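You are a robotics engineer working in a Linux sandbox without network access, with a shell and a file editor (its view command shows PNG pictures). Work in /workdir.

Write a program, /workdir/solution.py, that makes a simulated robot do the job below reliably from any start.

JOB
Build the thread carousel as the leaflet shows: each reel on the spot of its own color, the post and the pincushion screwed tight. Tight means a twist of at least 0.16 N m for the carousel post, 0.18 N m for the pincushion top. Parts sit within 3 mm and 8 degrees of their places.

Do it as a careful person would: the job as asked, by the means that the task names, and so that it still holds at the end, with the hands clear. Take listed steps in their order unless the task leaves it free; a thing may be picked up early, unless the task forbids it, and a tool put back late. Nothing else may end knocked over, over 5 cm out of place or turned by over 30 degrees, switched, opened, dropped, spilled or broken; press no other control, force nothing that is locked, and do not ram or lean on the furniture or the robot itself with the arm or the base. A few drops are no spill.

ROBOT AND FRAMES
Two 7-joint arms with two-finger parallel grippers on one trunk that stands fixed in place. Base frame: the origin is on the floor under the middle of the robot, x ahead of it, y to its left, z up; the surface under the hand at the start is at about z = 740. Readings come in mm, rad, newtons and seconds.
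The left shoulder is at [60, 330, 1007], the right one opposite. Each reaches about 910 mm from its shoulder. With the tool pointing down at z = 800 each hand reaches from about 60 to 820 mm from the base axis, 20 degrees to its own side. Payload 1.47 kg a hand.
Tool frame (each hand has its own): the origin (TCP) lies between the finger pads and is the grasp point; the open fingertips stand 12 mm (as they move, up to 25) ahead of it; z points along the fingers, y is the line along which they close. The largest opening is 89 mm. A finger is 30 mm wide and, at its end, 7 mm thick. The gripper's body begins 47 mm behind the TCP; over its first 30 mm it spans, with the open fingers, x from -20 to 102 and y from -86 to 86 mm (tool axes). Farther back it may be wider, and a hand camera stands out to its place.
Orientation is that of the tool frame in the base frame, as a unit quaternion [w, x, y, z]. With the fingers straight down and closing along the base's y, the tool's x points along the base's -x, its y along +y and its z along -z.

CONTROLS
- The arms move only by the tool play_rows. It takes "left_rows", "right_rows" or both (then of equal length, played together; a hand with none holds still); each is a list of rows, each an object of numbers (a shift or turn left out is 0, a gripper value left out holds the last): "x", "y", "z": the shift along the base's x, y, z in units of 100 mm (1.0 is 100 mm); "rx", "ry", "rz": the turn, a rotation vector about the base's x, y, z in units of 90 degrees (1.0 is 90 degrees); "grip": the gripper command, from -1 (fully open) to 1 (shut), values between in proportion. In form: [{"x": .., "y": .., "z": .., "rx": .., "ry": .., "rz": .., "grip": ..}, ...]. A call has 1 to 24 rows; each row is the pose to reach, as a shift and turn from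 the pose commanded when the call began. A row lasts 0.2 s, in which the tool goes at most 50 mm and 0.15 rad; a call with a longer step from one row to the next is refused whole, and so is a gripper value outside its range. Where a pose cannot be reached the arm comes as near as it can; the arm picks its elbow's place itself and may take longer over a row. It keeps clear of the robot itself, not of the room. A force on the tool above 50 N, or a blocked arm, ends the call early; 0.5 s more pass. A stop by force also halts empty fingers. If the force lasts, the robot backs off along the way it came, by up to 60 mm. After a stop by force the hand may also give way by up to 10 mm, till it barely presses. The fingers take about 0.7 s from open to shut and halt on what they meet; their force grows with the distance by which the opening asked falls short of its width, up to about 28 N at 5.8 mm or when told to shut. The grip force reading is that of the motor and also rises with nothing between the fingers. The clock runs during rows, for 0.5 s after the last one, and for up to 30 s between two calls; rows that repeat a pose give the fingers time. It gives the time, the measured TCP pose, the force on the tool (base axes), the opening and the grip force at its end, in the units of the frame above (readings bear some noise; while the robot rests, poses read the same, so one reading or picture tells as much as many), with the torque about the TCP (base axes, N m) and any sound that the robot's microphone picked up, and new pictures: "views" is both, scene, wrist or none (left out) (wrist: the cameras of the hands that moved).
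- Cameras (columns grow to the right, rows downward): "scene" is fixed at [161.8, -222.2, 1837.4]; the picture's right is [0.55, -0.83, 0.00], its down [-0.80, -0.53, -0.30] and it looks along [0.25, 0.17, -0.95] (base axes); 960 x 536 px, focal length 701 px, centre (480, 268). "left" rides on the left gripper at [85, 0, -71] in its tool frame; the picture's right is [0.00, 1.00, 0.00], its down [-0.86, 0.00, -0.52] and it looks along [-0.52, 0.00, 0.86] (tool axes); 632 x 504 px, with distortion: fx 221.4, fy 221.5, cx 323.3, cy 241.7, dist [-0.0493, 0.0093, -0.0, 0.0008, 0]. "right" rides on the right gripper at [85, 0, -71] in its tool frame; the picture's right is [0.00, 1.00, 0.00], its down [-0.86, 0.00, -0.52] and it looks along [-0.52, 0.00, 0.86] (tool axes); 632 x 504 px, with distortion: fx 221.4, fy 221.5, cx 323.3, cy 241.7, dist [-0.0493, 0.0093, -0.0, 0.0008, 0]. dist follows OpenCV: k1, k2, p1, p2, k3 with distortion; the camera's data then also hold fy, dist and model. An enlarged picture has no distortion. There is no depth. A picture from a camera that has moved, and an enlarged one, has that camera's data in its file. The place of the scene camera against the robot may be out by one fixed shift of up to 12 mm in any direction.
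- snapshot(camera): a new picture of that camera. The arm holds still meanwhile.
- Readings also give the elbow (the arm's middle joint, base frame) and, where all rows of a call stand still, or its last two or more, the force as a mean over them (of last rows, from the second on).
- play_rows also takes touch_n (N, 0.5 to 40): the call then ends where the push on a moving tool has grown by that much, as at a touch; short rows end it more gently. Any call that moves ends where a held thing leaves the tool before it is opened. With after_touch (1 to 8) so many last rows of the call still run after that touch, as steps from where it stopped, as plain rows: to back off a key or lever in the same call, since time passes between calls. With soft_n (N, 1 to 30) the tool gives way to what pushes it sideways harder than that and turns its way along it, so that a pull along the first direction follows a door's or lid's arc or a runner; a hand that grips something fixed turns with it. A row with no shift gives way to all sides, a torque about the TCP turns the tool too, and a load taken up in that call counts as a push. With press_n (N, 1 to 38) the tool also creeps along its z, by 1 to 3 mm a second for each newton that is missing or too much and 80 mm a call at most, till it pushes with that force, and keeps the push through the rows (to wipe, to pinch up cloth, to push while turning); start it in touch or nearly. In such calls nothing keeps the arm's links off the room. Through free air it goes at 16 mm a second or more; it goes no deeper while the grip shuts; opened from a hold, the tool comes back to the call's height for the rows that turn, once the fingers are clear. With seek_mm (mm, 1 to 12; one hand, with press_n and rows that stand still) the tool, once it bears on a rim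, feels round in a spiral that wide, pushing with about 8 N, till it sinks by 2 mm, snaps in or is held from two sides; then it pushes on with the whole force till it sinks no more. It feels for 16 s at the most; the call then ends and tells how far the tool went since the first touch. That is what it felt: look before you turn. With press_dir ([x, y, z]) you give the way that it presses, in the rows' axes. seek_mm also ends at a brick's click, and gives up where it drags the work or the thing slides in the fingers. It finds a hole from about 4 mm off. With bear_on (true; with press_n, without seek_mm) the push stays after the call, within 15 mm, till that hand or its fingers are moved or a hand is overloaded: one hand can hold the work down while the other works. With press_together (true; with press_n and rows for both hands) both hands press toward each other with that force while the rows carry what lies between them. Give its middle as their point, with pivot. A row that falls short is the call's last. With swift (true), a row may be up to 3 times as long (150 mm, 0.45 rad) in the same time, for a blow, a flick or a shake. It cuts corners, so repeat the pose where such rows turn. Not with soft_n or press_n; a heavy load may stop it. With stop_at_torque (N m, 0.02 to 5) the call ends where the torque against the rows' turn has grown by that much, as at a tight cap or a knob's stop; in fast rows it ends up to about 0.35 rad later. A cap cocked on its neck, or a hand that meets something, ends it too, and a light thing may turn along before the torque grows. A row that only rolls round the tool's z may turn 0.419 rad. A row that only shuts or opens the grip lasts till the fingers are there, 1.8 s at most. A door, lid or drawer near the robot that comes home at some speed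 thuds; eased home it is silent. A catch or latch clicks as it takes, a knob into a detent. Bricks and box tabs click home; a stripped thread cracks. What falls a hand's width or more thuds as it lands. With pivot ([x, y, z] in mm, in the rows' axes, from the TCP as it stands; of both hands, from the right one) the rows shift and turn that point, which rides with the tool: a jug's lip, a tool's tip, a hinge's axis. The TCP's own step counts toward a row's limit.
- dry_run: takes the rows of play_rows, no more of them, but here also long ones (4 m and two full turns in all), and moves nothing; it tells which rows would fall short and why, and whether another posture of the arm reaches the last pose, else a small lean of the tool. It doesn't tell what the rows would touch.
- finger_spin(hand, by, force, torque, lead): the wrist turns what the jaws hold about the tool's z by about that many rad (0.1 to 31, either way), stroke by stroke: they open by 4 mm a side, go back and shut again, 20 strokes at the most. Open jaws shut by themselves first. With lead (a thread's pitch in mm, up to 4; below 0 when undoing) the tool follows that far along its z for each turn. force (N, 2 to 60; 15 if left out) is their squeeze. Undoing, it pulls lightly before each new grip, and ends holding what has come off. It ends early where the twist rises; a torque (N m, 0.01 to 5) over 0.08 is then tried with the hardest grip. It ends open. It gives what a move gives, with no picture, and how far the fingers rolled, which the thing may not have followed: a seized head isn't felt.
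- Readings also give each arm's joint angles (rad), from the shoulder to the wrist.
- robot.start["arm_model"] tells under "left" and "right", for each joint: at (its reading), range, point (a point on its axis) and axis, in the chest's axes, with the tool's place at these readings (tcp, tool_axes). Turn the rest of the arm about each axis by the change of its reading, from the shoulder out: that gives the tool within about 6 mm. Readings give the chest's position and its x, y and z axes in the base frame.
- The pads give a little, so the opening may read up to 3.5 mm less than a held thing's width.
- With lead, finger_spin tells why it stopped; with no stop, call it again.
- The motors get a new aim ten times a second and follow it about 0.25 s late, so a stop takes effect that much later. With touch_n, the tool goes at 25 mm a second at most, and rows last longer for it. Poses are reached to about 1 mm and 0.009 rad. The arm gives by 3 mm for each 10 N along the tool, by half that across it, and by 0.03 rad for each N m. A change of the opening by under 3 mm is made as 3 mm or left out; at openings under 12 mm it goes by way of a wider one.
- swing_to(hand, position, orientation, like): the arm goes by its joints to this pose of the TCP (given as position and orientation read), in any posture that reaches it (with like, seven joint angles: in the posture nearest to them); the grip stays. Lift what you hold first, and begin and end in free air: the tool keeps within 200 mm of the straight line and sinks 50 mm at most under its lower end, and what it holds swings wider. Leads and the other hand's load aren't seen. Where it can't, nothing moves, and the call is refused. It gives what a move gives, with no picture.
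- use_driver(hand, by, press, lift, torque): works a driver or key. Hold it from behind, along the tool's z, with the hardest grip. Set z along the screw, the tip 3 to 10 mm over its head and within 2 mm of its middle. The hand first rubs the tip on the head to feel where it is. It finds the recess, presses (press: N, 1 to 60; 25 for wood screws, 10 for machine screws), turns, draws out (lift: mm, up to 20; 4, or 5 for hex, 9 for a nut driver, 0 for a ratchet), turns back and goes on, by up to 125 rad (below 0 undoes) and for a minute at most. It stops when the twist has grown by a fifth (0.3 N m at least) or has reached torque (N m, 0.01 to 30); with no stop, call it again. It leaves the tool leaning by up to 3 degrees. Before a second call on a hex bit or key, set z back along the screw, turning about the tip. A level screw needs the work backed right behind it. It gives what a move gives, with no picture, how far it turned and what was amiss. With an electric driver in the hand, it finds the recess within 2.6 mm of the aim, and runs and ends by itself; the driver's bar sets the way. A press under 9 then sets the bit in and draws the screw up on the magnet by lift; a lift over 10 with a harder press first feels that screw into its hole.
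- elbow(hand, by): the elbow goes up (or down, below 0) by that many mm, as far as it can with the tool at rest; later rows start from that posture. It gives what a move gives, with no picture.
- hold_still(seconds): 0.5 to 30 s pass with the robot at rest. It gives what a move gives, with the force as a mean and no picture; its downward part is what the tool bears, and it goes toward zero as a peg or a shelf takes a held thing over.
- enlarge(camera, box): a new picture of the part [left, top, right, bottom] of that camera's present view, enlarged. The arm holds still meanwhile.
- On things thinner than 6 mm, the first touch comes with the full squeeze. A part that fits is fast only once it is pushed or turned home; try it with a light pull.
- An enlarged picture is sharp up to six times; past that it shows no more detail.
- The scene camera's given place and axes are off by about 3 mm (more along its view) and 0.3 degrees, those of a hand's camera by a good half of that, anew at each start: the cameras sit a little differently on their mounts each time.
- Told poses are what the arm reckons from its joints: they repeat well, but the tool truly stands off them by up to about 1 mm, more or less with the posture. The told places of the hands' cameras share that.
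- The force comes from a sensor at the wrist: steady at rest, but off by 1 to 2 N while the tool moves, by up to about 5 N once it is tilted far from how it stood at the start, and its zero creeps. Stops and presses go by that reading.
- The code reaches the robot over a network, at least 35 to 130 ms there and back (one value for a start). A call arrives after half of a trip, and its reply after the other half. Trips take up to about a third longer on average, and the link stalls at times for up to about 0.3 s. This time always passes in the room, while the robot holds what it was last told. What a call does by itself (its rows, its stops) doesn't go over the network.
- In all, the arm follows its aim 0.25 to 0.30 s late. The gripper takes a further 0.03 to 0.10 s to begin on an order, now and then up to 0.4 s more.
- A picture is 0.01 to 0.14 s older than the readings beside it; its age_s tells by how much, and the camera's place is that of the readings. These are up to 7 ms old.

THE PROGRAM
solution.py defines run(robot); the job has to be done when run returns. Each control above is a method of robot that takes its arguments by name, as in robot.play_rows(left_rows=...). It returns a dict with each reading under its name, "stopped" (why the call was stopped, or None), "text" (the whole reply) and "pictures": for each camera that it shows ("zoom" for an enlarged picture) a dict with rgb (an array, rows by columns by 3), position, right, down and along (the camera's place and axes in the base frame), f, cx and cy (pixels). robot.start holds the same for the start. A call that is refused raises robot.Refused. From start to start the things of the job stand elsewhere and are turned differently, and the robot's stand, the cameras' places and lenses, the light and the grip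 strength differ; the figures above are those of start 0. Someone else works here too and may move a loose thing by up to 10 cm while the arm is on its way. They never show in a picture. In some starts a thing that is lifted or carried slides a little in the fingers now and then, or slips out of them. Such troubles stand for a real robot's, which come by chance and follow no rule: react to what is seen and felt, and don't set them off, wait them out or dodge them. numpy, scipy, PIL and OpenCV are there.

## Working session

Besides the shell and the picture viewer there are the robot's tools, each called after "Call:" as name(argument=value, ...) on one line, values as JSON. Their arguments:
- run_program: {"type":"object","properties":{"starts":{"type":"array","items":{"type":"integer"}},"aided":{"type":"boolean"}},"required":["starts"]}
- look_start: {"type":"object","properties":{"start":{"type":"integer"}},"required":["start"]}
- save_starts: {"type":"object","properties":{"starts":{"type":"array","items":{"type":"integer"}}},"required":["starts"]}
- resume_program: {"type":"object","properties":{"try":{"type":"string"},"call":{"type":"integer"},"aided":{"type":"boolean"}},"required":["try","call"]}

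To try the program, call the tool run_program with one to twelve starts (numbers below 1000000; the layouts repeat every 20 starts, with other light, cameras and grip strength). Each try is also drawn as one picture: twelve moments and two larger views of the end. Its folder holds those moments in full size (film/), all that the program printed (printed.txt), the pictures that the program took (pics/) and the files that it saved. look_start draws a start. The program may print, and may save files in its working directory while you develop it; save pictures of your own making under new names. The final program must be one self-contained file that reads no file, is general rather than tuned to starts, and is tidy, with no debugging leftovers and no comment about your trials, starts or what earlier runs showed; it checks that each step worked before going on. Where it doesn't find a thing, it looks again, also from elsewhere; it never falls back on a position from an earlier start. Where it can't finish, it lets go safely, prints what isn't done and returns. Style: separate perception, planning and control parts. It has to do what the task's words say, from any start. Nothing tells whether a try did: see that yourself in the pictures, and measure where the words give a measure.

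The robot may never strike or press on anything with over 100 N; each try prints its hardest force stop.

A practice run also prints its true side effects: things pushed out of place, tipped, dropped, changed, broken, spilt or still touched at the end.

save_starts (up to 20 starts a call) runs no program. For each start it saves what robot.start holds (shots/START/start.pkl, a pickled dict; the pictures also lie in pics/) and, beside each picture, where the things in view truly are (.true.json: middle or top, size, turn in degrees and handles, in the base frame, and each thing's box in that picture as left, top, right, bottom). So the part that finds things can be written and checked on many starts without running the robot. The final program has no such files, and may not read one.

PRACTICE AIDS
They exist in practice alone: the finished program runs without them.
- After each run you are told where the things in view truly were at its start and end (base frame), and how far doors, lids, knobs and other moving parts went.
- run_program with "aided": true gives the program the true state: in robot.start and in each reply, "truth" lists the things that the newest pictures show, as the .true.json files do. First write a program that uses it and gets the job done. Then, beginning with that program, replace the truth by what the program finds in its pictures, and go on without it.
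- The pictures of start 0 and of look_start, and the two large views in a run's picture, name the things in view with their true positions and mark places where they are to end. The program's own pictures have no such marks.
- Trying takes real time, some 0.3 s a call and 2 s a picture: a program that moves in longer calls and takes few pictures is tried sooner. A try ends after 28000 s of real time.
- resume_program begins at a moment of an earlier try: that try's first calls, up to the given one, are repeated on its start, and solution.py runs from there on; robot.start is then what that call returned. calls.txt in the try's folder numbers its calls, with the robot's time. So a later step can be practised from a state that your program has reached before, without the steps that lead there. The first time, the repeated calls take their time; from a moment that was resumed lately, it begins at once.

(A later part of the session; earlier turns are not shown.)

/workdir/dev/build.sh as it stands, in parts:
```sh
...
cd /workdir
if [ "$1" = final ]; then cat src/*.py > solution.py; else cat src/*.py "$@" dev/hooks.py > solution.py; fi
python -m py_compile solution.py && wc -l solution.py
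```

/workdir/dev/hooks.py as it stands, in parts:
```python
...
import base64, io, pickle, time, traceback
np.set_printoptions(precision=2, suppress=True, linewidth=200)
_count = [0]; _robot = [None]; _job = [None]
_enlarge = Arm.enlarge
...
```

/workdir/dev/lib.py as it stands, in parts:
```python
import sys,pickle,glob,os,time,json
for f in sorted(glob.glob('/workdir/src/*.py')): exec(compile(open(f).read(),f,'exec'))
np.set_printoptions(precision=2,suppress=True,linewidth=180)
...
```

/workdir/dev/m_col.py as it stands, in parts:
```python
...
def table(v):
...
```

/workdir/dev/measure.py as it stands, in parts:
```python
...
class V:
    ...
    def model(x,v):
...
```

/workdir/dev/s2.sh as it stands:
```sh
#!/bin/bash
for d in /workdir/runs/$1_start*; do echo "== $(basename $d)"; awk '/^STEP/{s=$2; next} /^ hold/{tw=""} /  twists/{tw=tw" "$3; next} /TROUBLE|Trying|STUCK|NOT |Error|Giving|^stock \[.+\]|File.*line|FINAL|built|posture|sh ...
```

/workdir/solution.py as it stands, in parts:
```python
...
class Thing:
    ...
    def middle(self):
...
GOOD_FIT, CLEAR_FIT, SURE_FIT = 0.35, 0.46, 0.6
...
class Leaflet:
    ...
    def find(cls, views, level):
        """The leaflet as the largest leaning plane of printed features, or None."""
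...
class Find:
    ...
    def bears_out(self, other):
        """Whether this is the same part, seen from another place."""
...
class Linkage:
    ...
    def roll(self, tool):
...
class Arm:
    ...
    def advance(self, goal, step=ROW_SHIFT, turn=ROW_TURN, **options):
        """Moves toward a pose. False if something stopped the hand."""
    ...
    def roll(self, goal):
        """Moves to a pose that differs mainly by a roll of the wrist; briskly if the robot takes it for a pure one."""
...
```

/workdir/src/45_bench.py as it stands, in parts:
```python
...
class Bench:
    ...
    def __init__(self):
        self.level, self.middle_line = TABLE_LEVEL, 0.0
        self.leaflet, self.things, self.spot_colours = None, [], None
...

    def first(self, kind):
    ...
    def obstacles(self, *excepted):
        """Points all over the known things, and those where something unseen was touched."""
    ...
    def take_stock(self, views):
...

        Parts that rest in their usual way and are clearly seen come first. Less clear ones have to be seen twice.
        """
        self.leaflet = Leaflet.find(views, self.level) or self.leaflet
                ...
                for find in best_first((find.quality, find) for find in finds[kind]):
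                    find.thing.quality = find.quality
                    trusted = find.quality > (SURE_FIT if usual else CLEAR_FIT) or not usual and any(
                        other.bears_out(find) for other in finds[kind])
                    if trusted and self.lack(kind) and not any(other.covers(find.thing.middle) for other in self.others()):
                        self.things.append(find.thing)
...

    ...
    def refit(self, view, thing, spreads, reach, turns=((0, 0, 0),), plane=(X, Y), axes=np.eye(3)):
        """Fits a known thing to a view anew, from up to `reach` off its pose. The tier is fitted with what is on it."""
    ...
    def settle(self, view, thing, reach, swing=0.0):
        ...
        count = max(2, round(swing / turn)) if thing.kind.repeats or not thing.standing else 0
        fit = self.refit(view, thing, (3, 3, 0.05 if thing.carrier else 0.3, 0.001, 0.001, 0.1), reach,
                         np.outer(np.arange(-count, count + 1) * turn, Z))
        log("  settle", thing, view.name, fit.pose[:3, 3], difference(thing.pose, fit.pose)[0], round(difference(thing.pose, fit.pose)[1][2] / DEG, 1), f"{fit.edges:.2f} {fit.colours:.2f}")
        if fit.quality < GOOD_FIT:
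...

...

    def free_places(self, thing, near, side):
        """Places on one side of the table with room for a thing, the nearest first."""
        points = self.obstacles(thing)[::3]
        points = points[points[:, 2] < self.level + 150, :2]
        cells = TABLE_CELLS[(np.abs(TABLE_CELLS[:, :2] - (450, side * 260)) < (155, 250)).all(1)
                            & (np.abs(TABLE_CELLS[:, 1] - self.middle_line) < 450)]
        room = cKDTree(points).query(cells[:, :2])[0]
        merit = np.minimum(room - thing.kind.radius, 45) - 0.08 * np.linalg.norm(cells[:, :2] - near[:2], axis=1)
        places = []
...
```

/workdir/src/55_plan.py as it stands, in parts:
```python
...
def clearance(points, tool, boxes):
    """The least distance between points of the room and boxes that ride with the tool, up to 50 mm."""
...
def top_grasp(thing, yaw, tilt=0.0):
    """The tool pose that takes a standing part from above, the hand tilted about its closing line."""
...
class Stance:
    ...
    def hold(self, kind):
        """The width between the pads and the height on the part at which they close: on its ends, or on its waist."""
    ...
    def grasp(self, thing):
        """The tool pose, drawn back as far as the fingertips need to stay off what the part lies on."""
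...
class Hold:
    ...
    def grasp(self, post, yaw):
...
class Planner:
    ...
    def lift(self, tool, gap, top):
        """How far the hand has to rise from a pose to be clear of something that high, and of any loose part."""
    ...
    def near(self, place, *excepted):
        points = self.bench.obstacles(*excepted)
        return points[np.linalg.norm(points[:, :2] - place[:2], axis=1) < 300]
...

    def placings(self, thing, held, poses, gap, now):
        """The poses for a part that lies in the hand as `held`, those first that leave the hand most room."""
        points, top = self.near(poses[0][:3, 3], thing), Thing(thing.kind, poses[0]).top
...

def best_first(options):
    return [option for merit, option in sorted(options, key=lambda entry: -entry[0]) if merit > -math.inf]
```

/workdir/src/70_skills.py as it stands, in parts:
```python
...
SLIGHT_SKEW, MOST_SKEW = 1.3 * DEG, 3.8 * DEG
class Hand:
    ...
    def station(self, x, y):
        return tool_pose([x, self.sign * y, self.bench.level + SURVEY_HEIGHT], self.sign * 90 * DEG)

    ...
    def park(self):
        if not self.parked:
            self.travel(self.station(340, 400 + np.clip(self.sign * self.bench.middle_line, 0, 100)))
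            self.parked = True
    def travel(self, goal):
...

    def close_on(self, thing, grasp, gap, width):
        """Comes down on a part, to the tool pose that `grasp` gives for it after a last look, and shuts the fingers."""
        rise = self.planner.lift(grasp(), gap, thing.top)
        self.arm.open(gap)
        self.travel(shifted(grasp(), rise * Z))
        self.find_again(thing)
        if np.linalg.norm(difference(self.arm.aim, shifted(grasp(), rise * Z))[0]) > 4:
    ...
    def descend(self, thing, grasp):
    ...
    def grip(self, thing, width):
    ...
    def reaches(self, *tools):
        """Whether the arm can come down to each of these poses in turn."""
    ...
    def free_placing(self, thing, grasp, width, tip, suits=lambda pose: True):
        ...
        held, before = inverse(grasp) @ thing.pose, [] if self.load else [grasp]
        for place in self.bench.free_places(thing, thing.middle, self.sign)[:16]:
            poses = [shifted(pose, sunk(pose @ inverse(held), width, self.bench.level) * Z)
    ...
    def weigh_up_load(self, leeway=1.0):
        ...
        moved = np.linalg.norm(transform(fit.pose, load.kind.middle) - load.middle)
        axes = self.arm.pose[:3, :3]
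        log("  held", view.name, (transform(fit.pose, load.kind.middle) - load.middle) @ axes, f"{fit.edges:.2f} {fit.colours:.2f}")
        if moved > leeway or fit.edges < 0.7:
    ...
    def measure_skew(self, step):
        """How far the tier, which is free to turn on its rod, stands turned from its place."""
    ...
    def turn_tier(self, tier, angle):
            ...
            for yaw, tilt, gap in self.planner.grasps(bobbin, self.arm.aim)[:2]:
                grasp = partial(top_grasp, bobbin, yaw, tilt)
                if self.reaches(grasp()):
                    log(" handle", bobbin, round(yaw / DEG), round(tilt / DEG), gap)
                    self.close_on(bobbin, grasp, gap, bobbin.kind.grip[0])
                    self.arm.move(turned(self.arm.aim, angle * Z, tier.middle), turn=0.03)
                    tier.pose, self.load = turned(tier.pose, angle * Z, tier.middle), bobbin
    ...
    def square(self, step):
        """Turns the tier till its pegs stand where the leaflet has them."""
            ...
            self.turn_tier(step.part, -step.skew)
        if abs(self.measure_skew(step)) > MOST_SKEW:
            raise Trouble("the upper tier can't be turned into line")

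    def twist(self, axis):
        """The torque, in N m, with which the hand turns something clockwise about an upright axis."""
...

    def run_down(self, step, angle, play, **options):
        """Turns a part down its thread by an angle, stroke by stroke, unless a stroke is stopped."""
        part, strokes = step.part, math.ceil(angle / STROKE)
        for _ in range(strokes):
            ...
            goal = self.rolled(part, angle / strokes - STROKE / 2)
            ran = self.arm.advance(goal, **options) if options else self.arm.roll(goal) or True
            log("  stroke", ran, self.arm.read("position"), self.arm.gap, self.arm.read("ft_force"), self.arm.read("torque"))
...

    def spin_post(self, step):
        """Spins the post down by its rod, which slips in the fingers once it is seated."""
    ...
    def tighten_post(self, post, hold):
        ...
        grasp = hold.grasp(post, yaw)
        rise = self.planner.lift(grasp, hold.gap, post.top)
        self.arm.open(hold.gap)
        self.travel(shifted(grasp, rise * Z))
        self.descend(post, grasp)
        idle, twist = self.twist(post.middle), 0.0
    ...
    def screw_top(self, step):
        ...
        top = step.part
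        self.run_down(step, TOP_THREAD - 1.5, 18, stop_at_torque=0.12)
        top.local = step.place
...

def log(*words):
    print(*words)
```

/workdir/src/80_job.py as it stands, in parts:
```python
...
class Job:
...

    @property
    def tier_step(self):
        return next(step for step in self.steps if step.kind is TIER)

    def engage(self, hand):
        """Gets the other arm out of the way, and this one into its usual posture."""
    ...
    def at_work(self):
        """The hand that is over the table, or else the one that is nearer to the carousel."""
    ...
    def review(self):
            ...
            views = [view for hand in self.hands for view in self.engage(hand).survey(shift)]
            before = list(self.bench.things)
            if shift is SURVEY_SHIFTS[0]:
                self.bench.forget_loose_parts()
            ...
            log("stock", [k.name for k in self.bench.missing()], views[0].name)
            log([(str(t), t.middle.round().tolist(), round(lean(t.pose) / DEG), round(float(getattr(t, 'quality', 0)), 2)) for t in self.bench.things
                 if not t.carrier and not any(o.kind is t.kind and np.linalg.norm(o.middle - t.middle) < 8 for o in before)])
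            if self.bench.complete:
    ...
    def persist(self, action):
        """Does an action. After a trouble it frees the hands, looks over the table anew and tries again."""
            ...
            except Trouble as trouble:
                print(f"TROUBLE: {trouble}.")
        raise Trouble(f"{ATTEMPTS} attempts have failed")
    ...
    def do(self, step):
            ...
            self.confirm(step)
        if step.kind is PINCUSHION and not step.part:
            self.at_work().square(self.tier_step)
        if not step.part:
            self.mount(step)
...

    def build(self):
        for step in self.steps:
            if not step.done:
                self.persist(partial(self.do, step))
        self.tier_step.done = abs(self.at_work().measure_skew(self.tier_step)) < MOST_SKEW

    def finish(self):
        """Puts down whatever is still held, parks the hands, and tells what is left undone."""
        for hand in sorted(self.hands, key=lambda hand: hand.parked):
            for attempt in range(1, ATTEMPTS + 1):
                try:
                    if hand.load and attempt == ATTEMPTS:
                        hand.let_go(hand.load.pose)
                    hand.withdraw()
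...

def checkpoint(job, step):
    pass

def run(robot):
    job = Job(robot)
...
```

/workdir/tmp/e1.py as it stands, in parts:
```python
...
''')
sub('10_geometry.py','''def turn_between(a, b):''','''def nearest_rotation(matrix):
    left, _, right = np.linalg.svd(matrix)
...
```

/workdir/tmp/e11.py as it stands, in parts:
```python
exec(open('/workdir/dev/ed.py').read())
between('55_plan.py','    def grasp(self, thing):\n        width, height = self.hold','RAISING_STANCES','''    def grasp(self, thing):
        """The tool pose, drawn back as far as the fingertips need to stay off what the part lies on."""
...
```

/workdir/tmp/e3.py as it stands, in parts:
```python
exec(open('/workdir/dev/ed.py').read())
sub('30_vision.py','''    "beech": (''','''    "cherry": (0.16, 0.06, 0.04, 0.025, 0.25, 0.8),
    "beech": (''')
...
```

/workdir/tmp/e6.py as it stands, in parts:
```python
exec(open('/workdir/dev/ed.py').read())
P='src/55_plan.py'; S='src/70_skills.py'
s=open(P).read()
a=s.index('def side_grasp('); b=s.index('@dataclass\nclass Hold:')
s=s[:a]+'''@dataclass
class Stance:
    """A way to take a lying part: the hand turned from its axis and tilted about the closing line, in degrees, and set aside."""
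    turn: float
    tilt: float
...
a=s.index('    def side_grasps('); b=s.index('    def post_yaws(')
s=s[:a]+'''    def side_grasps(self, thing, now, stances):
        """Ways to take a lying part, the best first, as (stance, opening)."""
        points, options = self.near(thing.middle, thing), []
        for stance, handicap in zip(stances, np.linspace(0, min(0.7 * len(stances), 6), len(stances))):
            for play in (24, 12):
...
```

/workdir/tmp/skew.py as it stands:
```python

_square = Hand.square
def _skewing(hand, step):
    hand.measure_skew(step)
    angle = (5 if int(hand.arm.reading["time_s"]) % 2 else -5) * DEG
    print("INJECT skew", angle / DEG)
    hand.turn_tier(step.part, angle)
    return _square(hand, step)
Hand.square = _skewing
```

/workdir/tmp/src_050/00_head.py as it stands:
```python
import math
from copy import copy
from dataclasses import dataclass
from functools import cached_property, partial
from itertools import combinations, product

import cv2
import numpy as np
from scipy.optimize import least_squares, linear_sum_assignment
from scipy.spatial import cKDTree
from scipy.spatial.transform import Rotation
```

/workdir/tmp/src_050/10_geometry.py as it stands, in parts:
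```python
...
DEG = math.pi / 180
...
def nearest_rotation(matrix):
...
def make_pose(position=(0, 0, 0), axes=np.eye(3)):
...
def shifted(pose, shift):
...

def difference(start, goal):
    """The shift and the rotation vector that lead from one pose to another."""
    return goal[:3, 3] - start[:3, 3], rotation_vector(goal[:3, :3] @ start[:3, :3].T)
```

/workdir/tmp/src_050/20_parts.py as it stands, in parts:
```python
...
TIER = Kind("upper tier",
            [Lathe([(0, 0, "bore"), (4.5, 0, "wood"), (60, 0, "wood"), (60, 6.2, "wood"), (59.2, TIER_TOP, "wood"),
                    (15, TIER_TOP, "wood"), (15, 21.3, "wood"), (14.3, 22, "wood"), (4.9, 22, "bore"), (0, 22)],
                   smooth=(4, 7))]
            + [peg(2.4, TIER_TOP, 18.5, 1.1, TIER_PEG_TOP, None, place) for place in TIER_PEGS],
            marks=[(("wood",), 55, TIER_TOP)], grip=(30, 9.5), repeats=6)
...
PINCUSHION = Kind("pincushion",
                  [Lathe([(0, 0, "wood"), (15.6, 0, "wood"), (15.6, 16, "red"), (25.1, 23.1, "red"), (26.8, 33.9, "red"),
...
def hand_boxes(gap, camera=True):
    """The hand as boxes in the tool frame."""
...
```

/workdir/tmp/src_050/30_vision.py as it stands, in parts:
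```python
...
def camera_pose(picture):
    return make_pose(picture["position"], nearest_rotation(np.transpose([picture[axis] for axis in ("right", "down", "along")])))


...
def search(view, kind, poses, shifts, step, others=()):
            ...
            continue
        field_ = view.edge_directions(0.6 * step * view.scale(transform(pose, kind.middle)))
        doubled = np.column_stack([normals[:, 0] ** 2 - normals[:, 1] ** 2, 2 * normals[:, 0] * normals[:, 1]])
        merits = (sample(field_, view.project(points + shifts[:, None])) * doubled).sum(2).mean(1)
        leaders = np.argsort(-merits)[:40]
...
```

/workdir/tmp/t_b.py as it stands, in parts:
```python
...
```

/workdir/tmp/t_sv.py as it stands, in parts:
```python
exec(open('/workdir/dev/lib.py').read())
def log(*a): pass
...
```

View /workdir/tmp/m.png

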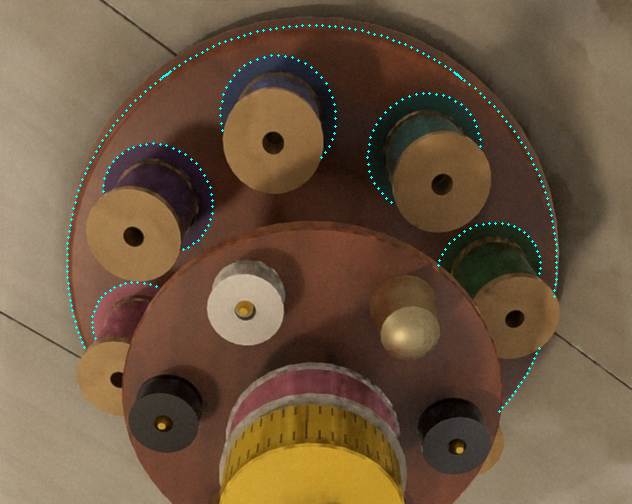

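```bash
cd /workdir && python - <<'E'
import re,glob
q=[]
for f in glob.glob('/workdir/runs/0[45]*/printed.txt'):
    for l in open(f):
        m=re.match(r'\s+settle (base|upper tier|post) (v\d+) \[(.*?)\] \[(.*)\] (\S+) (\S+) (\S+)',l)
        if m: q.append((round(float(m.group(6))*float(m.group(7))**.5,2),m.group(1),f.split('/')[3],m.group(2),m.group(6),m.group(7)))
for k in ('base','upper tier','post'):
    print(k,sum(x[1]==k for x in q),[(x[0],x[2],x[3],x[4],x[5]) for x in sorted(q) if x[1]==k][:8])
def sub(p,old,new):
    s=open(p).read(); assert s.count(old)==1,(p,old,s.count(old)); open(p,'w').write(s.replace(old,new))
sub('src/45_bench.py','''        fit = self.refit(view, thing, (3, 3, 0.05 if thing.carrier else 0.3, 0.001, 0.001, 0.1), reach,
                         np.outer(np.arange(-count, count + 1) * turn, Z))
''','''        spreads = (3, 3, 0.05 if thing.carrier else 0.3, 0.001, 0.001, 0.1)
        moved = self.refit(view, thing, spreads, reach, np.outer(np.arange(-count, count + 1) * turn, Z))
        stayed = self.refit(view, thing, spreads, 0)
        fit = stayed if stayed.quality > moved.quality + 0.05 else moved
''')
sub('src/70_skills.py','''    def close_on(self, thing, grasp, gap, width):
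        """Comes down on a part, to the tool pose that `grasp` gives for it after a last look, and shuts the fingers."""
        rise = self.planner.lift(grasp(), gap, thing.top)
        self.arm.open(gap)
        self.travel(shifted(grasp(), rise * Z))
''','''    def hover(self, thing, grasp, gap):
        """Brings the opened hand over a grasp. Returns how far above the grasp it stands."""
        rise = self.planner.lift(grasp, gap, thing.top)
        self.arm.open(gap)
        self.travel(shifted(grasp, rise * Z))
        return rise

    def close_on(self, thing, grasp, gap, width):
        """Comes down on a part, to the tool pose that `grasp` gives for it after a last look, and shuts the fingers."""
        rise = self.hover(thing, grasp(), gap)
''')
sub('src/70_skills.py','''        rise = self.planner.lift(grasp, hold.gap, post.top)
        self.arm.open(hold.gap)
        self.travel(shifted(grasp, rise * Z))
''','''        rise = self.hover(post, grasp, hold.gap)
''')
sub('src/70_skills.py','''                grasp = partial(top_grasp, bobbin, yaw, tilt)
                if self.reaches(grasp()):
                    log(" handle", bobbin, round(yaw / DEG), round(tilt / DEG), gap)
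                    self.close_on(bobbin, grasp, gap, bobbin.kind.grip[0])
''','''                grasp = top_grasp(bobbin, yaw, tilt)
                if self.reaches(grasp):
                    log(" handle", bobbin, round(yaw / DEG), round(tilt / DEG), gap, clearance(self.planner.near(bobbin.middle, bobbin, tier), grasp, hand_boxes(gap)))
                    self.hover(bobbin, grasp, gap)
                    self.descend(bobbin, grasp)
                    self.grip(bobbin, bobbin.kind.grip[0])
''')
sub('src/70_skills.py','''        if abs(self.measure_skew(step)) > MOST_SKEW:
            raise Trouble("the upper tier can't be turned into line")
''','')
sub('src/80_job.py','''        if step.kind is PINCUSHION and not step.part:
            self.at_work().square(self.tier_step)
''','')
sub('src/80_job.py','''    @property
    def tier_step(self):
        return next(step for step in self.steps if step.kind is TIER)

''','')
s=open('src/80_job.py').read(); a=s.index("    def build(self):"); b=s.index("    def finish(self):")
open('src/80_job.py','w').write(s[:a]+'''    def build(self):
        """Goes through the leaflet. The tier is squared before the pincushion clamps it, and checked afterwards."""
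        tier = next(step for step in self.steps if step.kind is TIER)
        for step in self.steps:
            if step.kind is PINCUSHION:
                checkpoint(self, step)
                with suppress(Trouble):
                    self.persist(lambda: self.at_work().square(tier))
            if not step.done:
                self.persist(partial(self.do, step))
        tier.done = abs(self.persist(lambda: self.at_work().measure_skew(tier))) < MOST_SKEW

'''+s[b:])
sub('src/00_head.py','from copy import copy\n','from contextlib import suppress\nfrom copy import copy\n')
E
python tmp/t_b.py; dev/resume.sh 052_start33 706.4 tmp/skew.py
```

```text
base 557 [(0.3, '052_start39', 'v158', '0.41', '0.53'), (0.42, '052_start35', 'v088', '0.68', '0.38'), (0.46, '045_start28', 'v165', '0.77', '0.36'), (0.47, '052_start34', 'v187', '0.81', '0.34'), (0.49, '043_start10', 'v165', '0.83', '0.35'), (0.49, '043_start16', 'v099', '0.81', '0.37'), (0.49, '044_start2', 'v107', '0.75', '0.42'), (0.49, '044_start3', 'v118', '0.80', '0.38')]
upper tier 280 [(0.4, '043_start15', 'v150', '0.52', '0.60'), (0.41, '044_start3', 'v154', '0.55', '0.56'), (0.44, '052_start33', 'v254', '0.55', '0.65'), (0.45, '045_start29', 'v148', '0.55', '0.67'), (0.45, '052_start33', 'v230', '0.56', '0.65'), (0.47, '043_start16', 'v167', '0.61', '0.59'), (0.47, '045_start26', 'v151', '0.55', '0.72'), (0.47, '052_start33', 'v182', '0.58', '0.66')]
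post 208 [(0.45, '042_start18', 'v048', '0.61', '0.55'), (0.46, '042_start18', 'v046', '0.66', '0.49'), (0.47, '045_start28', 'v039', '0.79', '0.35'), (0.48, '042_start18', 'v042', '0.66', '0.53'), (0.48, '045_start28', 'v030', '0.55', '0.77'), (0.49, '041_start18', 'v041', '0.79', '0.39'), (0.49, '042_start18', 'v028', '0.59', '0.68'), (0.5, '041_start16', 'v082', '0.72', '0.49')]
[525.48  -0.64 739.87] [ 624.81   68.97 1058.95]
  settle base runs/052_start39/v158 [525.66  -0.65 739.88] [ 0.18 -0.01 -0.12] -0.0 0.81 0.37
True
0.824105 0.36820240331218645 (array([-0.01, -0.01, -0.09]), array([-0., -0., -0.]))
584 706.4 s play_rows
585 706.4 s enlarge
2260 solution.py
```

Call:
resume_program(try="052_start33", call=585, aided=true)

```text
start 33: the program ran to its end; ended at 838 s after 90 calls; force stops 0; side effects: none; picture: runs/053_start33/film.png
truly, at the start (base frame, mm): quilting thread reel middle [323.0, 255.0, 763.0], turned -90.0 degrees; quilting thread reel middle [358.0, 305.0, 763.0], turned -171.0 degrees; quilting thread reel middle [482.0, 312.0, 763.0], turned 110.0 degrees; quilting thread reel middle [432.0, 497.0, 763.0], turned 60.0 degrees; quilting thread reel middle [358.0, 200.0, 763.0], turned -90.0 degrees; quilting thread reel middle [679.0, 155.0, 763.0], turned -148.0 degrees; quilting thread reel middle [386.0, 406.0, 763.0], turned 80.0 degrees; quilting thread reel middle [518.0, 197.0, 763.0], turned 13.0 degrees; upper tier middle [519.0, -135.0, 751.0], turned 93.0 degrees; brass thimble middle [282.0, -166.0, 751.0], turned -103.0 degrees; wound bobbin middle [317.0, -103.0, 746.0], turned -69.0 degrees; wound bobbin middle [313.0, 70.0, 746.0], turned 100.0 degrees; brass thimble middle [730.0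, -252.0, 751.0], turned -60.0 degrees; wound bobbin middle [414.0, -174.0, 746.0], turned -173.0 degrees; wound bobbin middle [411.0, -115.0, 746.0], turned -26.0 degrees; ribbon roll middle [388.0, -235.0, 750.0], turned 5.0 degrees
truly, at the end (base frame, mm): quilting thread reel middle [401.0, 50.0, 787.0], turned -165.0 degrees; quilting thread reel middle [422.0, -2.0, 787.0], turned -77.0 degrees; quilting thread reel middle [475.0, -24.0, 787.0], turned 100.0 degrees; quilting thread reel middle [528.0, -2.0, 787.0], turned -27.0 degrees; quilting thread reel middle [549.0, 50.0, 787.0], turned -38.0 degrees; quilting thread reel middle [527.0, 102.0, 787.0], turned -163.0 degrees; quilting thread reel middle [475.0, 124.0, 787.0], turned 89.0 degrees; quilting thread reel middle [423.0, 102.0, 787.0], turned -60.0 degrees; upper tier middle [475.0, 50.0, 860.0], turned 89.0 degrees; brass thimble middle [519.0, 49.0, 867.0], turned -151.0 degrees; wound bobbin middle [453.0, 11.0, 862.0], turned -65.0 degrees; wound bobbin middle [453.0, 88.0, 862.0], turned 147.0 degrees; brass thimble middle [430.0, 50.0, 867.0], turned -32.0 degrees; wound bobbin middle [498.0, 88.0, 862.0], turned -175.0 degrees; wound bobbin middle [497.0, 11.0, 862.0], turned -14.0 degrees; ribbon roll middle [475.0, 50.0, 881.0], turned 33.0 degrees
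```

```bash
cd /workdir && grep -v "elbow\|  -> " $(ls -d runs/053_*)/printed.txt | cut -c1-150 | head -50
```

```text
STEP 18 pincushion t=706.4
  settle base v001 [474.44  50.07 739.91] [-0.14  0.01 -0.09] -0.0 0.83 0.39
  settle upper tier v002 [474.53  49.67 848.91] [-0.24 -0.19 -0.  ] 0.1 0.60 0.61
  skew -5.450930511408541
INJECT skew 5.0
 handle white bobbin 240 0 43 3.4496918242904298
  grip 20.8 [-0.9, 0.2, -0.2] 23.0 [0.314, 0.279, 0.443, 1.972, -0.157, 0.922, -0.209]
  settle base v004 [474.67  49.79 739.99] [ 0.23 -0.28 -0.01] 0.0 0.78 0.51
  settle upper tier v005 [474.69  49.38 848.99] [-0.05 -0.01  0.  ] -1.1 0.59 0.67
  skew -1.5699797159958542
 handle white bobbin 252 0 43 2.9365297235984116
  grip 20.3 [-0.8, 0.2, -0.2] 22.5 [0.278, 0.284, 0.473, 1.97, -0.161, 0.922, -0.428]
  settle base v007 [474.56  49.85 739.96] [-0.11  0.06 -0.04] -0.0 0.79 0.50
  settle upper tier v008 [474.7   49.38 848.96] [ 0.11 -0.05  0.  ] -0.7 0.60 0.66
  skew -0.7451499653797027
STEP 18 pincushion t=738.6
 pick pincushion left 84 0 75.6
  settle pincushion v009 [534.39 447.41 739.75] [ 0.49 -0.4  -0.25] -0.0 0.88 0.69
  grip 53.1 [-0.7, -1.3, 0.3] 22.5 [-0.044, 0.358, -0.199, 2.171, 0.12, 0.62, -2.0]
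  held v010 [-0.45  0.21  0.11] 0.85 0.61
  settle base v011 [474.78  49.85 739.9 ] [ 0.22 -0.   -0.1 ] 0.2 0.88 0.63
  settle post v012 [474.88  49.77 763.9 ] [ 0.23 -0.09  0.  ] 0.0 0.91 0.95
  held v013 [ 0.01 -0.51 -0.13] 0.79 0.62
  above [-0.28 -0.01 14.67]
  in [ 0.09 -0.03  3.17] [-0.8, -0.8, 0.2] 53.1 True
  stroke True [474.9, 50.0, 957.4] 53.1 [-0.7, -0.5, 0.1] [0.13, -0.14, -0.03]
  stroke True [475.3, 50.5, 956.2] 52.5 [1.6, 0.1, 0.3] [0.38, -0.02, 0.02]
  stroke True [475.5, 50.4, 955.5] 52.8 [1.9, 0.2, -0.1] [0.13, -0.12, 0.01]
  stroke True [475.2, 50.2, 954.4] 52.8 [0.7, -1.1, 0.0] [0.12, -0.06, -0.03]
  twists 1.85 0.41 [-0.6, -1.0, 0.4]
  settle pincushion v014 [474.84  50.09 910.9 ] [-0.03  0.31 -0.01] 0.0 0.66 0.72
  settle base v016 [474.76  50.03 739.91] [-0.02  0.18 -0.09] 0.0 0.82 0.48
  settle upper tier v017 [474.91  49.69 848.9 ] [-0.22  0.21 -0.01] 0.3 0.56 0.78
  skew -0.4786185999881677
The carousel is built.
                                                                                                                                                      
```

```bash
cd /workdir && grep -B7 -A8 "fingers have missed" runs/052_start39/printed.txt runs/052_start35/printed.txt -h | grep -v "elbow\|  -> \|^  base" | cut -c1-190; grep -B6 -A6 "left the tool; the c" runs/052_start3[3457]/printed.txt -h | grep -E "stop|^\[|grip|pick" | cut -c1-170
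```

```text
  above [-0.31 -0.52 76.28]
  in [-0.34 -0.04  0.28] [-0.7, -0.4, 0.5] 30.0 False
  settle upper tier v087 [525.12  -0.51 848.72] [-0.32 -0.21  0.01] 0.0 0.88 0.92
STEP 10 black bobbin t=453.2
 pick black bobbin right 276 0 43
  settle black bobbin v088 [ 571.47 -465.92  739.78] [ 1.23  2.15 -0.22] -0.0 0.90 0.95
  grip 0.0 [-0.6, 0.2, -0.1] 21.8 [-0.122, 0.497, -0.141, 2.004, 0.106, 0.644, -2.011]
TROUBLE: the fingers have missed the black bobbin.
stock [] v089
[('black bobbin', [628.0, -469.0, 746.0], 0, 0.77)]
STEP 10 black bobbin t=487.0
 pick black bobbin right 216 0 43
  settle black bobbin v109 [ 627.69 -468.7   739.8 ] [-0.29  0.31 -0.2 ] 0.0 0.86 0.85
--
stock [] v106
[('white bobbin', [351.0, -37.0, 746.0], 0, 0.71)]
STEP 13 white bobbin t=578.5
 pick white bobbin left 12 0 43
  settle white bobbin v126 [350.86 -37.29 739.79] [-0.27 -0.13 -0.21] 0.0 0.76 0.83
  grip 0.0 [0.1, -0.1, 0.0] 16.7 [0.552, 0.363, 0.339, 2.25, -0.222, 0.557, -1.873]
TROUBLE: the fingers have missed the white bobbin.
stock [] v127
[('white bobbin', [357.0, -118.0, 746.0], 0, 0.7)]
STEP 13 white bobbin t=636.6
 pick white bobbin right 264 0 43
  settle white bobbin v147 [ 357.18 -118.    739.86] [ 0.37  0.13 -0.14] -0.0 0.80 0.86
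  grip 20.5 [-0.2, 0.5, -0.1] 27.8 [0.49, 0.086, 0.124, 2.634, -0.028, 0.421, -0.826]
  held v148 [-0.41  0.21  0.18] 0.75 0.31
 pick yellow reel left 144 0 54
  grip 30.7 [-0.4, -0.2, 0.3] 22.7 [0.068, 0.176, -0.026, 2.423, 0.009, 0.543, -0.595]
   ! stop 322.2 stopped in row 3 (left hand): the held thing left the tool; the commanded pose is now the measured one
TROUBLE: the left hand was stopped: stopped in row 3 (left hand): the held thing left the tool; the commanded pose is now the measured one.
[('yellow reel', [482.0, 312.0, 763.0], 0, 0.82)]
 pick yellow reel left 120 0 54
  grip 32.0 [0.2, 0.3, -0.1] 27.7 [0.379, -0.012, -0.175, 2.669, -0.003, 0.487, -0.84]
   ! stop 373.0 stopped in row 7 (left hand): the held thing left the tool; the commanded pose is now the measured one
TROUBLE: the left hand was stopped: stopped in row 7 (left hand): the held thing left the tool; the commanded pose is now the measured one.
[('yellow reel', [505.0, 77.0, 755.0], 90, 0.76)]
 pick white bobbin right 288 0 43
  grip 20.8 [0.1, 0.5, 0.1] 27.7 [0.054, -0.367, -0.098, 3.108, -0.089, 0.401, -1.841]
   ! stop 555.5 stopped in row 8 (right hand): the held thing left the tool; the commanded pose is now the measured one
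TROUBLE: the right hand was stopped: stopped in row 8 (right hand): the held thing left the tool; the commanded pose is now the measured one.
[('white bobbin', [351.0, -37.0, 746.0], 0, 0.71)]
 pick pink reel left 180 0 54
  grip 30.9 [-0.4, 0.1, -0.3] 26.2 [0.11, -0.007, -0.017, 2.663, 0.0, 0.485, 0.089]
   ! stop 414.4 stopped in row 3 (left hand): the held thing left the tool; the commanded pose is now the measured one
TROUBLE: the left hand was stopped: stopped in row 3 (left hand): the held thing left the tool; the commanded pose is now the measured one.
```

```bash
cd /workdir && rm -rf tmp/src_053 && cp -r src tmp/src_053 && cat > tmp/tidy.py <<'E'
import re
def sub(p,old,new):
    p='src/'+p; s=open(p).read(); assert s.count(old)==1,(p,old,s.count(old)); open(p,'w').write(s.replace(old,new))
def cut(p,a,b=None):
    p='src/'+p; s=open(p).read(); i=s.index(a); j=s.index(b,i) if b else len(s); open(p,'w').write(s[:i]+s[j:]); return s[i:j]

sub('00_head.py','import math\n','''"""Builds the thread carousel as its leaflet shows.

The order is: post, eight reels, upper tier, bobbins, thimbles, ribbon, tape measure, pincushion.

Perception  fits the known shapes of the parts to pictures from the hands' cameras, and keeps a model of the table.
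Planning    chooses grasps, viewpoints and ways that are within reach and clear of the things in that model.
Control     moves the arms, puts parts on their pegs by touch, and screws them home by the measured twist.
The job     goes through the steps and checks each one; after a trouble it looks over the table and tries again.
"""

import math
''')
sub('10_geometry.py','''b[1])




def difference''','''b[1])


def difference''')
cut('55_plan.py','\n\ndef best_first')
open('src/10_geometry.py','a').write('''

def best_first(options):
    """The options of a list of (merit, option) pairs in the order of their merit, without the impossible ones."""
    return [option for merit, option in sorted(options, key=lambda entry: -entry[0]) if merit > -math.inf]


''')

sub('30_vision.py','field_ = view.edge_directions','directions = view.edge_directions')
sub('30_vision.py','sample(field_, ','sample(directions, ')
sub('30_vision.py','''    return make_pose(picture["position"], nearest_rotation(np.transpose([picture[axis] for axis in ("right", "down", "along")])))
''','''    axes = np.transpose([picture[axis] for axis in ("right", "down", "along")])
    return make_pose(picture["position"], nearest_rotation(axes))
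''')

sub('45_bench.py','''                    find.thing.quality = find.quality
                    trusted = find.quality > (SURE_FIT if usual else CLEAR_FIT) or not usual and any(
                        other.bears_out(find) for other in finds[kind])
''','''                    find.thing.quality = find.quality  # dev
                    seen_twice = any(other.bears_out(find) for other in finds[kind])
                    trusted = find.quality > SURE_FIT or not usual and (find.quality > CLEAR_FIT or seen_twice)
''')
sub('45_bench.py','''        Parts that rest in their usual way and are clearly seen come first. Less clear ones have to be seen twice.
''','''        Parts that are surely seen to rest in their usual way come first. Then the other ways compete with what is left,
        and a part that isn't clearly seen has to be seen twice.
''')
places=cut('45_bench.py','\n    def free_places')
places=(places.replace('def free_places(self, thing, near, side):','def free_places(self, thing):')
  .replace('Places on one side of the table',"Places on this arm's side of the table")
  .replace('self.obstacles(','self.bench.obstacles(').replace('self.level','self.bench.level').replace('self.middle_line','self.bench.middle_line')
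  .replace('side * 260','self.linkage.sign * 260').replace('near[:2]','thing.middle[:2]'))
sub('55_plan.py','\n    def placings(',places+'\n    def placings(')
sub('70_skills.py','self.bench.free_places(thing, thing.middle, self.sign)','self.planner.free_places(thing)')

sub('70_skills.py','''        axes = self.arm.pose[:3, :3]
''','''        axes = self.arm.pose[:3, :3]  # dev
''')
sub('70_skills.py','''    def run_down(self, step, angle, play, **options):
        """Turns a part down its thread by an angle, stroke by stroke, unless a stroke is stopped."""
''','''    def run_down(self, step, angle, play, most_torque=None):
        """Turns a part down its thread stroke by stroke, by an angle or till it takes that torque."""
''')
cut('70_skills.py','            ran = self.arm.advance(goal, **options) if options','    def spin_post')
sub('70_skills.py','    def spin_post','''            if most_torque:
                self.arm.advance(goal, stop_at_torque=most_torque)
            else:
                self.arm.roll(goal)
            stopped = self.arm.stopped
            log("  stroke", not stopped, self.arm.read("position"), self.arm.gap, self.arm.read("ft_force"), self.arm.read("torque"))
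            self.arm.open(self.arm.gap + play)
            if stopped:
                return

    def spin_post''')
sub('70_skills.py','18, stop_at_torque=0.12)','18, most_torque=0.12)')
cut('70_skills.py','\n\ndef log(')
cut('80_job.py','def checkpoint(','def run(')
sub('80_job.py','''            before = list(self.bench.things)
''','''            before = list(self.bench.things)  # dev
''')
sub('80_job.py',''' for t in self.bench.things
                 if not t.carrier''',''' for t in self.bench.things if not t.carrier''')
s=open('src/80_job.py').read().replace('TROUBLE: {trouble}.','Trouble: {trouble}.'); open('src/80_job.py','w').write(s)
s=open('dev/hooks.py').read(); open('dev/hooks.py','w').write(s.replace('_count = [0]','log = print\n_count = [0]',1))
s=open('dev/lib.py').read(); open('dev/lib.py','w').write(s.replace('np.set_printoptions','log=print\nnp.set_printoptions',1))
s=open('dev/s2.sh').read(); open('dev/s2.sh','w').write(s.replace('/TROUBLE|','/TROUBLE|Trouble|skew|'))
E
python tmp/tidy.py && cat > dev/final.py <<'E'
import glob,re
text=''.join(open(f).read() for f in sorted(glob.glob('/workdir/src/*.py')))
lines=[l for l in text.split('\n') if not re.match(r'\s*(log|checkpoint)\(',l) and not l.endswith('# dev')]
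print(re.sub(r'\n{4,}','\n\n\n','\n'.join(lines)).rstrip())
E
sed -i 's|then cat src/\*.py > solution.py;|then python dev/final.py > solution.py;|' dev/build.sh && dev/build.sh final && cat > dev/lint.py <<'E'
import ast,re,collections
s=open('/workdir/solution.py').read(); t=ast.parse(s)
words=collections.Counter(re.findall(r'[A-Za-z_]\w*',s))
names=set()
for n in ast.walk(t):
    if isinstance(n,(ast.FunctionDef,ast.ClassDef)): names.add(n.name)
    if isinstance(n,ast.Name) and isinstance(n.ctx,ast.Store): names.add(n.id)
    if isinstance(n,ast.Attribute) and isinstance(n.ctx,ast.Store): names.add(n.attr)
    if isinstance(n,ast.alias): names.add(n.asname or n.name)
print('once:',[n for n in names if words[n]==1])
for f in ast.walk(t):
    if isinstance(f,ast.FunctionDef):
        st={n.id for n in ast.walk(f) if isinstance(n,ast.Name) and isinstance(n.ctx,ast.Store)}|{a.arg for a in f.args.args}
        ld={n.id for n in ast.walk(f) if isinstance(n,ast.Name) and isinstance(n.ctx,ast.Load)}
        if st-ld-{'_','self'}: print('unused',f.name,st-ld-{'_','self'})
import builtins
allst=names|{a.arg for f in ast.walk(t) if isinstance(f,(ast.FunctionDef,ast.Lambda)) for a in f.args.args+[x for x in (f.args.vararg,f.args.kwarg) if x]}|{h.name for h in ast.walk(t) if isinstance(h,ast.ExceptHandler)}
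print('undefined:',{n.id for n in ast.walk(t) if isinstance(n,ast.Name) and n.id not in allst and not hasattr(builtins,n.id)})
for i,l in enumerate(s.split('\n'),1):
    if len(l)>120: print(i,len(l),l.strip()[:70])
E
python dev/lint.py; python -m pyflakes --version; python -m pycodestyle --version
```

```text
2146 solution.py
once: ['run']
undefined: set()
302 124 (4.5, 0), (18.2, 0), (18.9, 0.8), (18.9, 15.5), (18.1, 16.2), (14.7, 1
316 125 marks=[((shade,), 9, 12), (("bore",), 3, 12)], grip=(21, 2), waist=(21
330 121 [Lathe([(0, 0, "wood"), (15.6, 0, "wood"), (15.6, 16, "red"), (25.1, 2
718 125 cv2.SIFT_create(1500).detectAndCompute(cv2.cvtColor(view.rgb, cv2.COLO
835 121 return (np.linalg.norm(self.eye - other.eye) > 30 and np.linalg.norm(s
840 126 """What the views show of so many parts of a kind, tipped by one of th
865 121 * math.sqrt(other.shows(transform(fit.pose, kind.hull), others).mean()
914 124 make_pose([*(base_pose[:2, 3] + values[6:8]), level + values[8]], rota
966 129 solids = [solid.placed(into @ thing.pose, thing.colour) for thing in s
988 123 if trusted and self.lack(kind) and not any(other.covers(find.thing.mid
1010 122 """Finds the base anew, with what is on it. It is taken to have stayed
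1019 121 poses = best_first((fit.quality * math.sqrt(view.shows(transform(fit.p
1044 124 thing.pose = thing.kind.resting(thing.middle * [1, 1, 0] + floor * Z, 
1122 121 change = jacobian.T @ np.linalg.solve(jacobian @ jacobian.T + 1e-4 * n
1177 121 swing = self.sign * (self.roll(goal) - self.roll(start)) + self.bearin
1240 129 """A way to take a lying part: the hand turned from its axis and tilte
1264 121 CARRYING_STANCES = [Stance(turn, tilt, aside) for aside in (0, 7, -7, 
1282 123 return make_pose(transform(post.pose, self.height * Z) - (fingertip(se
1335 121 options.append((self.merit(stance.grasp(thing), gap, points, thing.top
1340 122 """Whether a part that lay in this pose would point away from the arm 
1349 129 return best_first((min(self.merit(hold.grasp(post, yaw - turn), hold.g
1359 121 merit = np.minimum(room - thing.kind.radius, 45) - 0.08 * np.linalg.no
1369 124 return best_first((self.merit(shifted(pose @ inverse(held), 2 * Z), ga
1382 129 """A free pose in which the camera looks at a point from a distance, t
1393 124 """The corners of a low, clear way from start to goal: up, straight on
1475 122 return [dict(zip(("x", "y", "z", "rx", "ry", "rz"), [*map(float, shift
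1546 130 count = next((max(row, 2) for row, elbow in enumerate(elbows) if self.
1811 121 """Lowers the load straight down to a level. False if it sticks, even 
1935 123 part.local = shifted(part.local, -min(PITCH * angle / strokes / math.t
1954 125 """Turns the seated post home by a hold. Returns the twist that it too
python3.13: No module named pyflakes
python3.13: No module named pycodestyle
```

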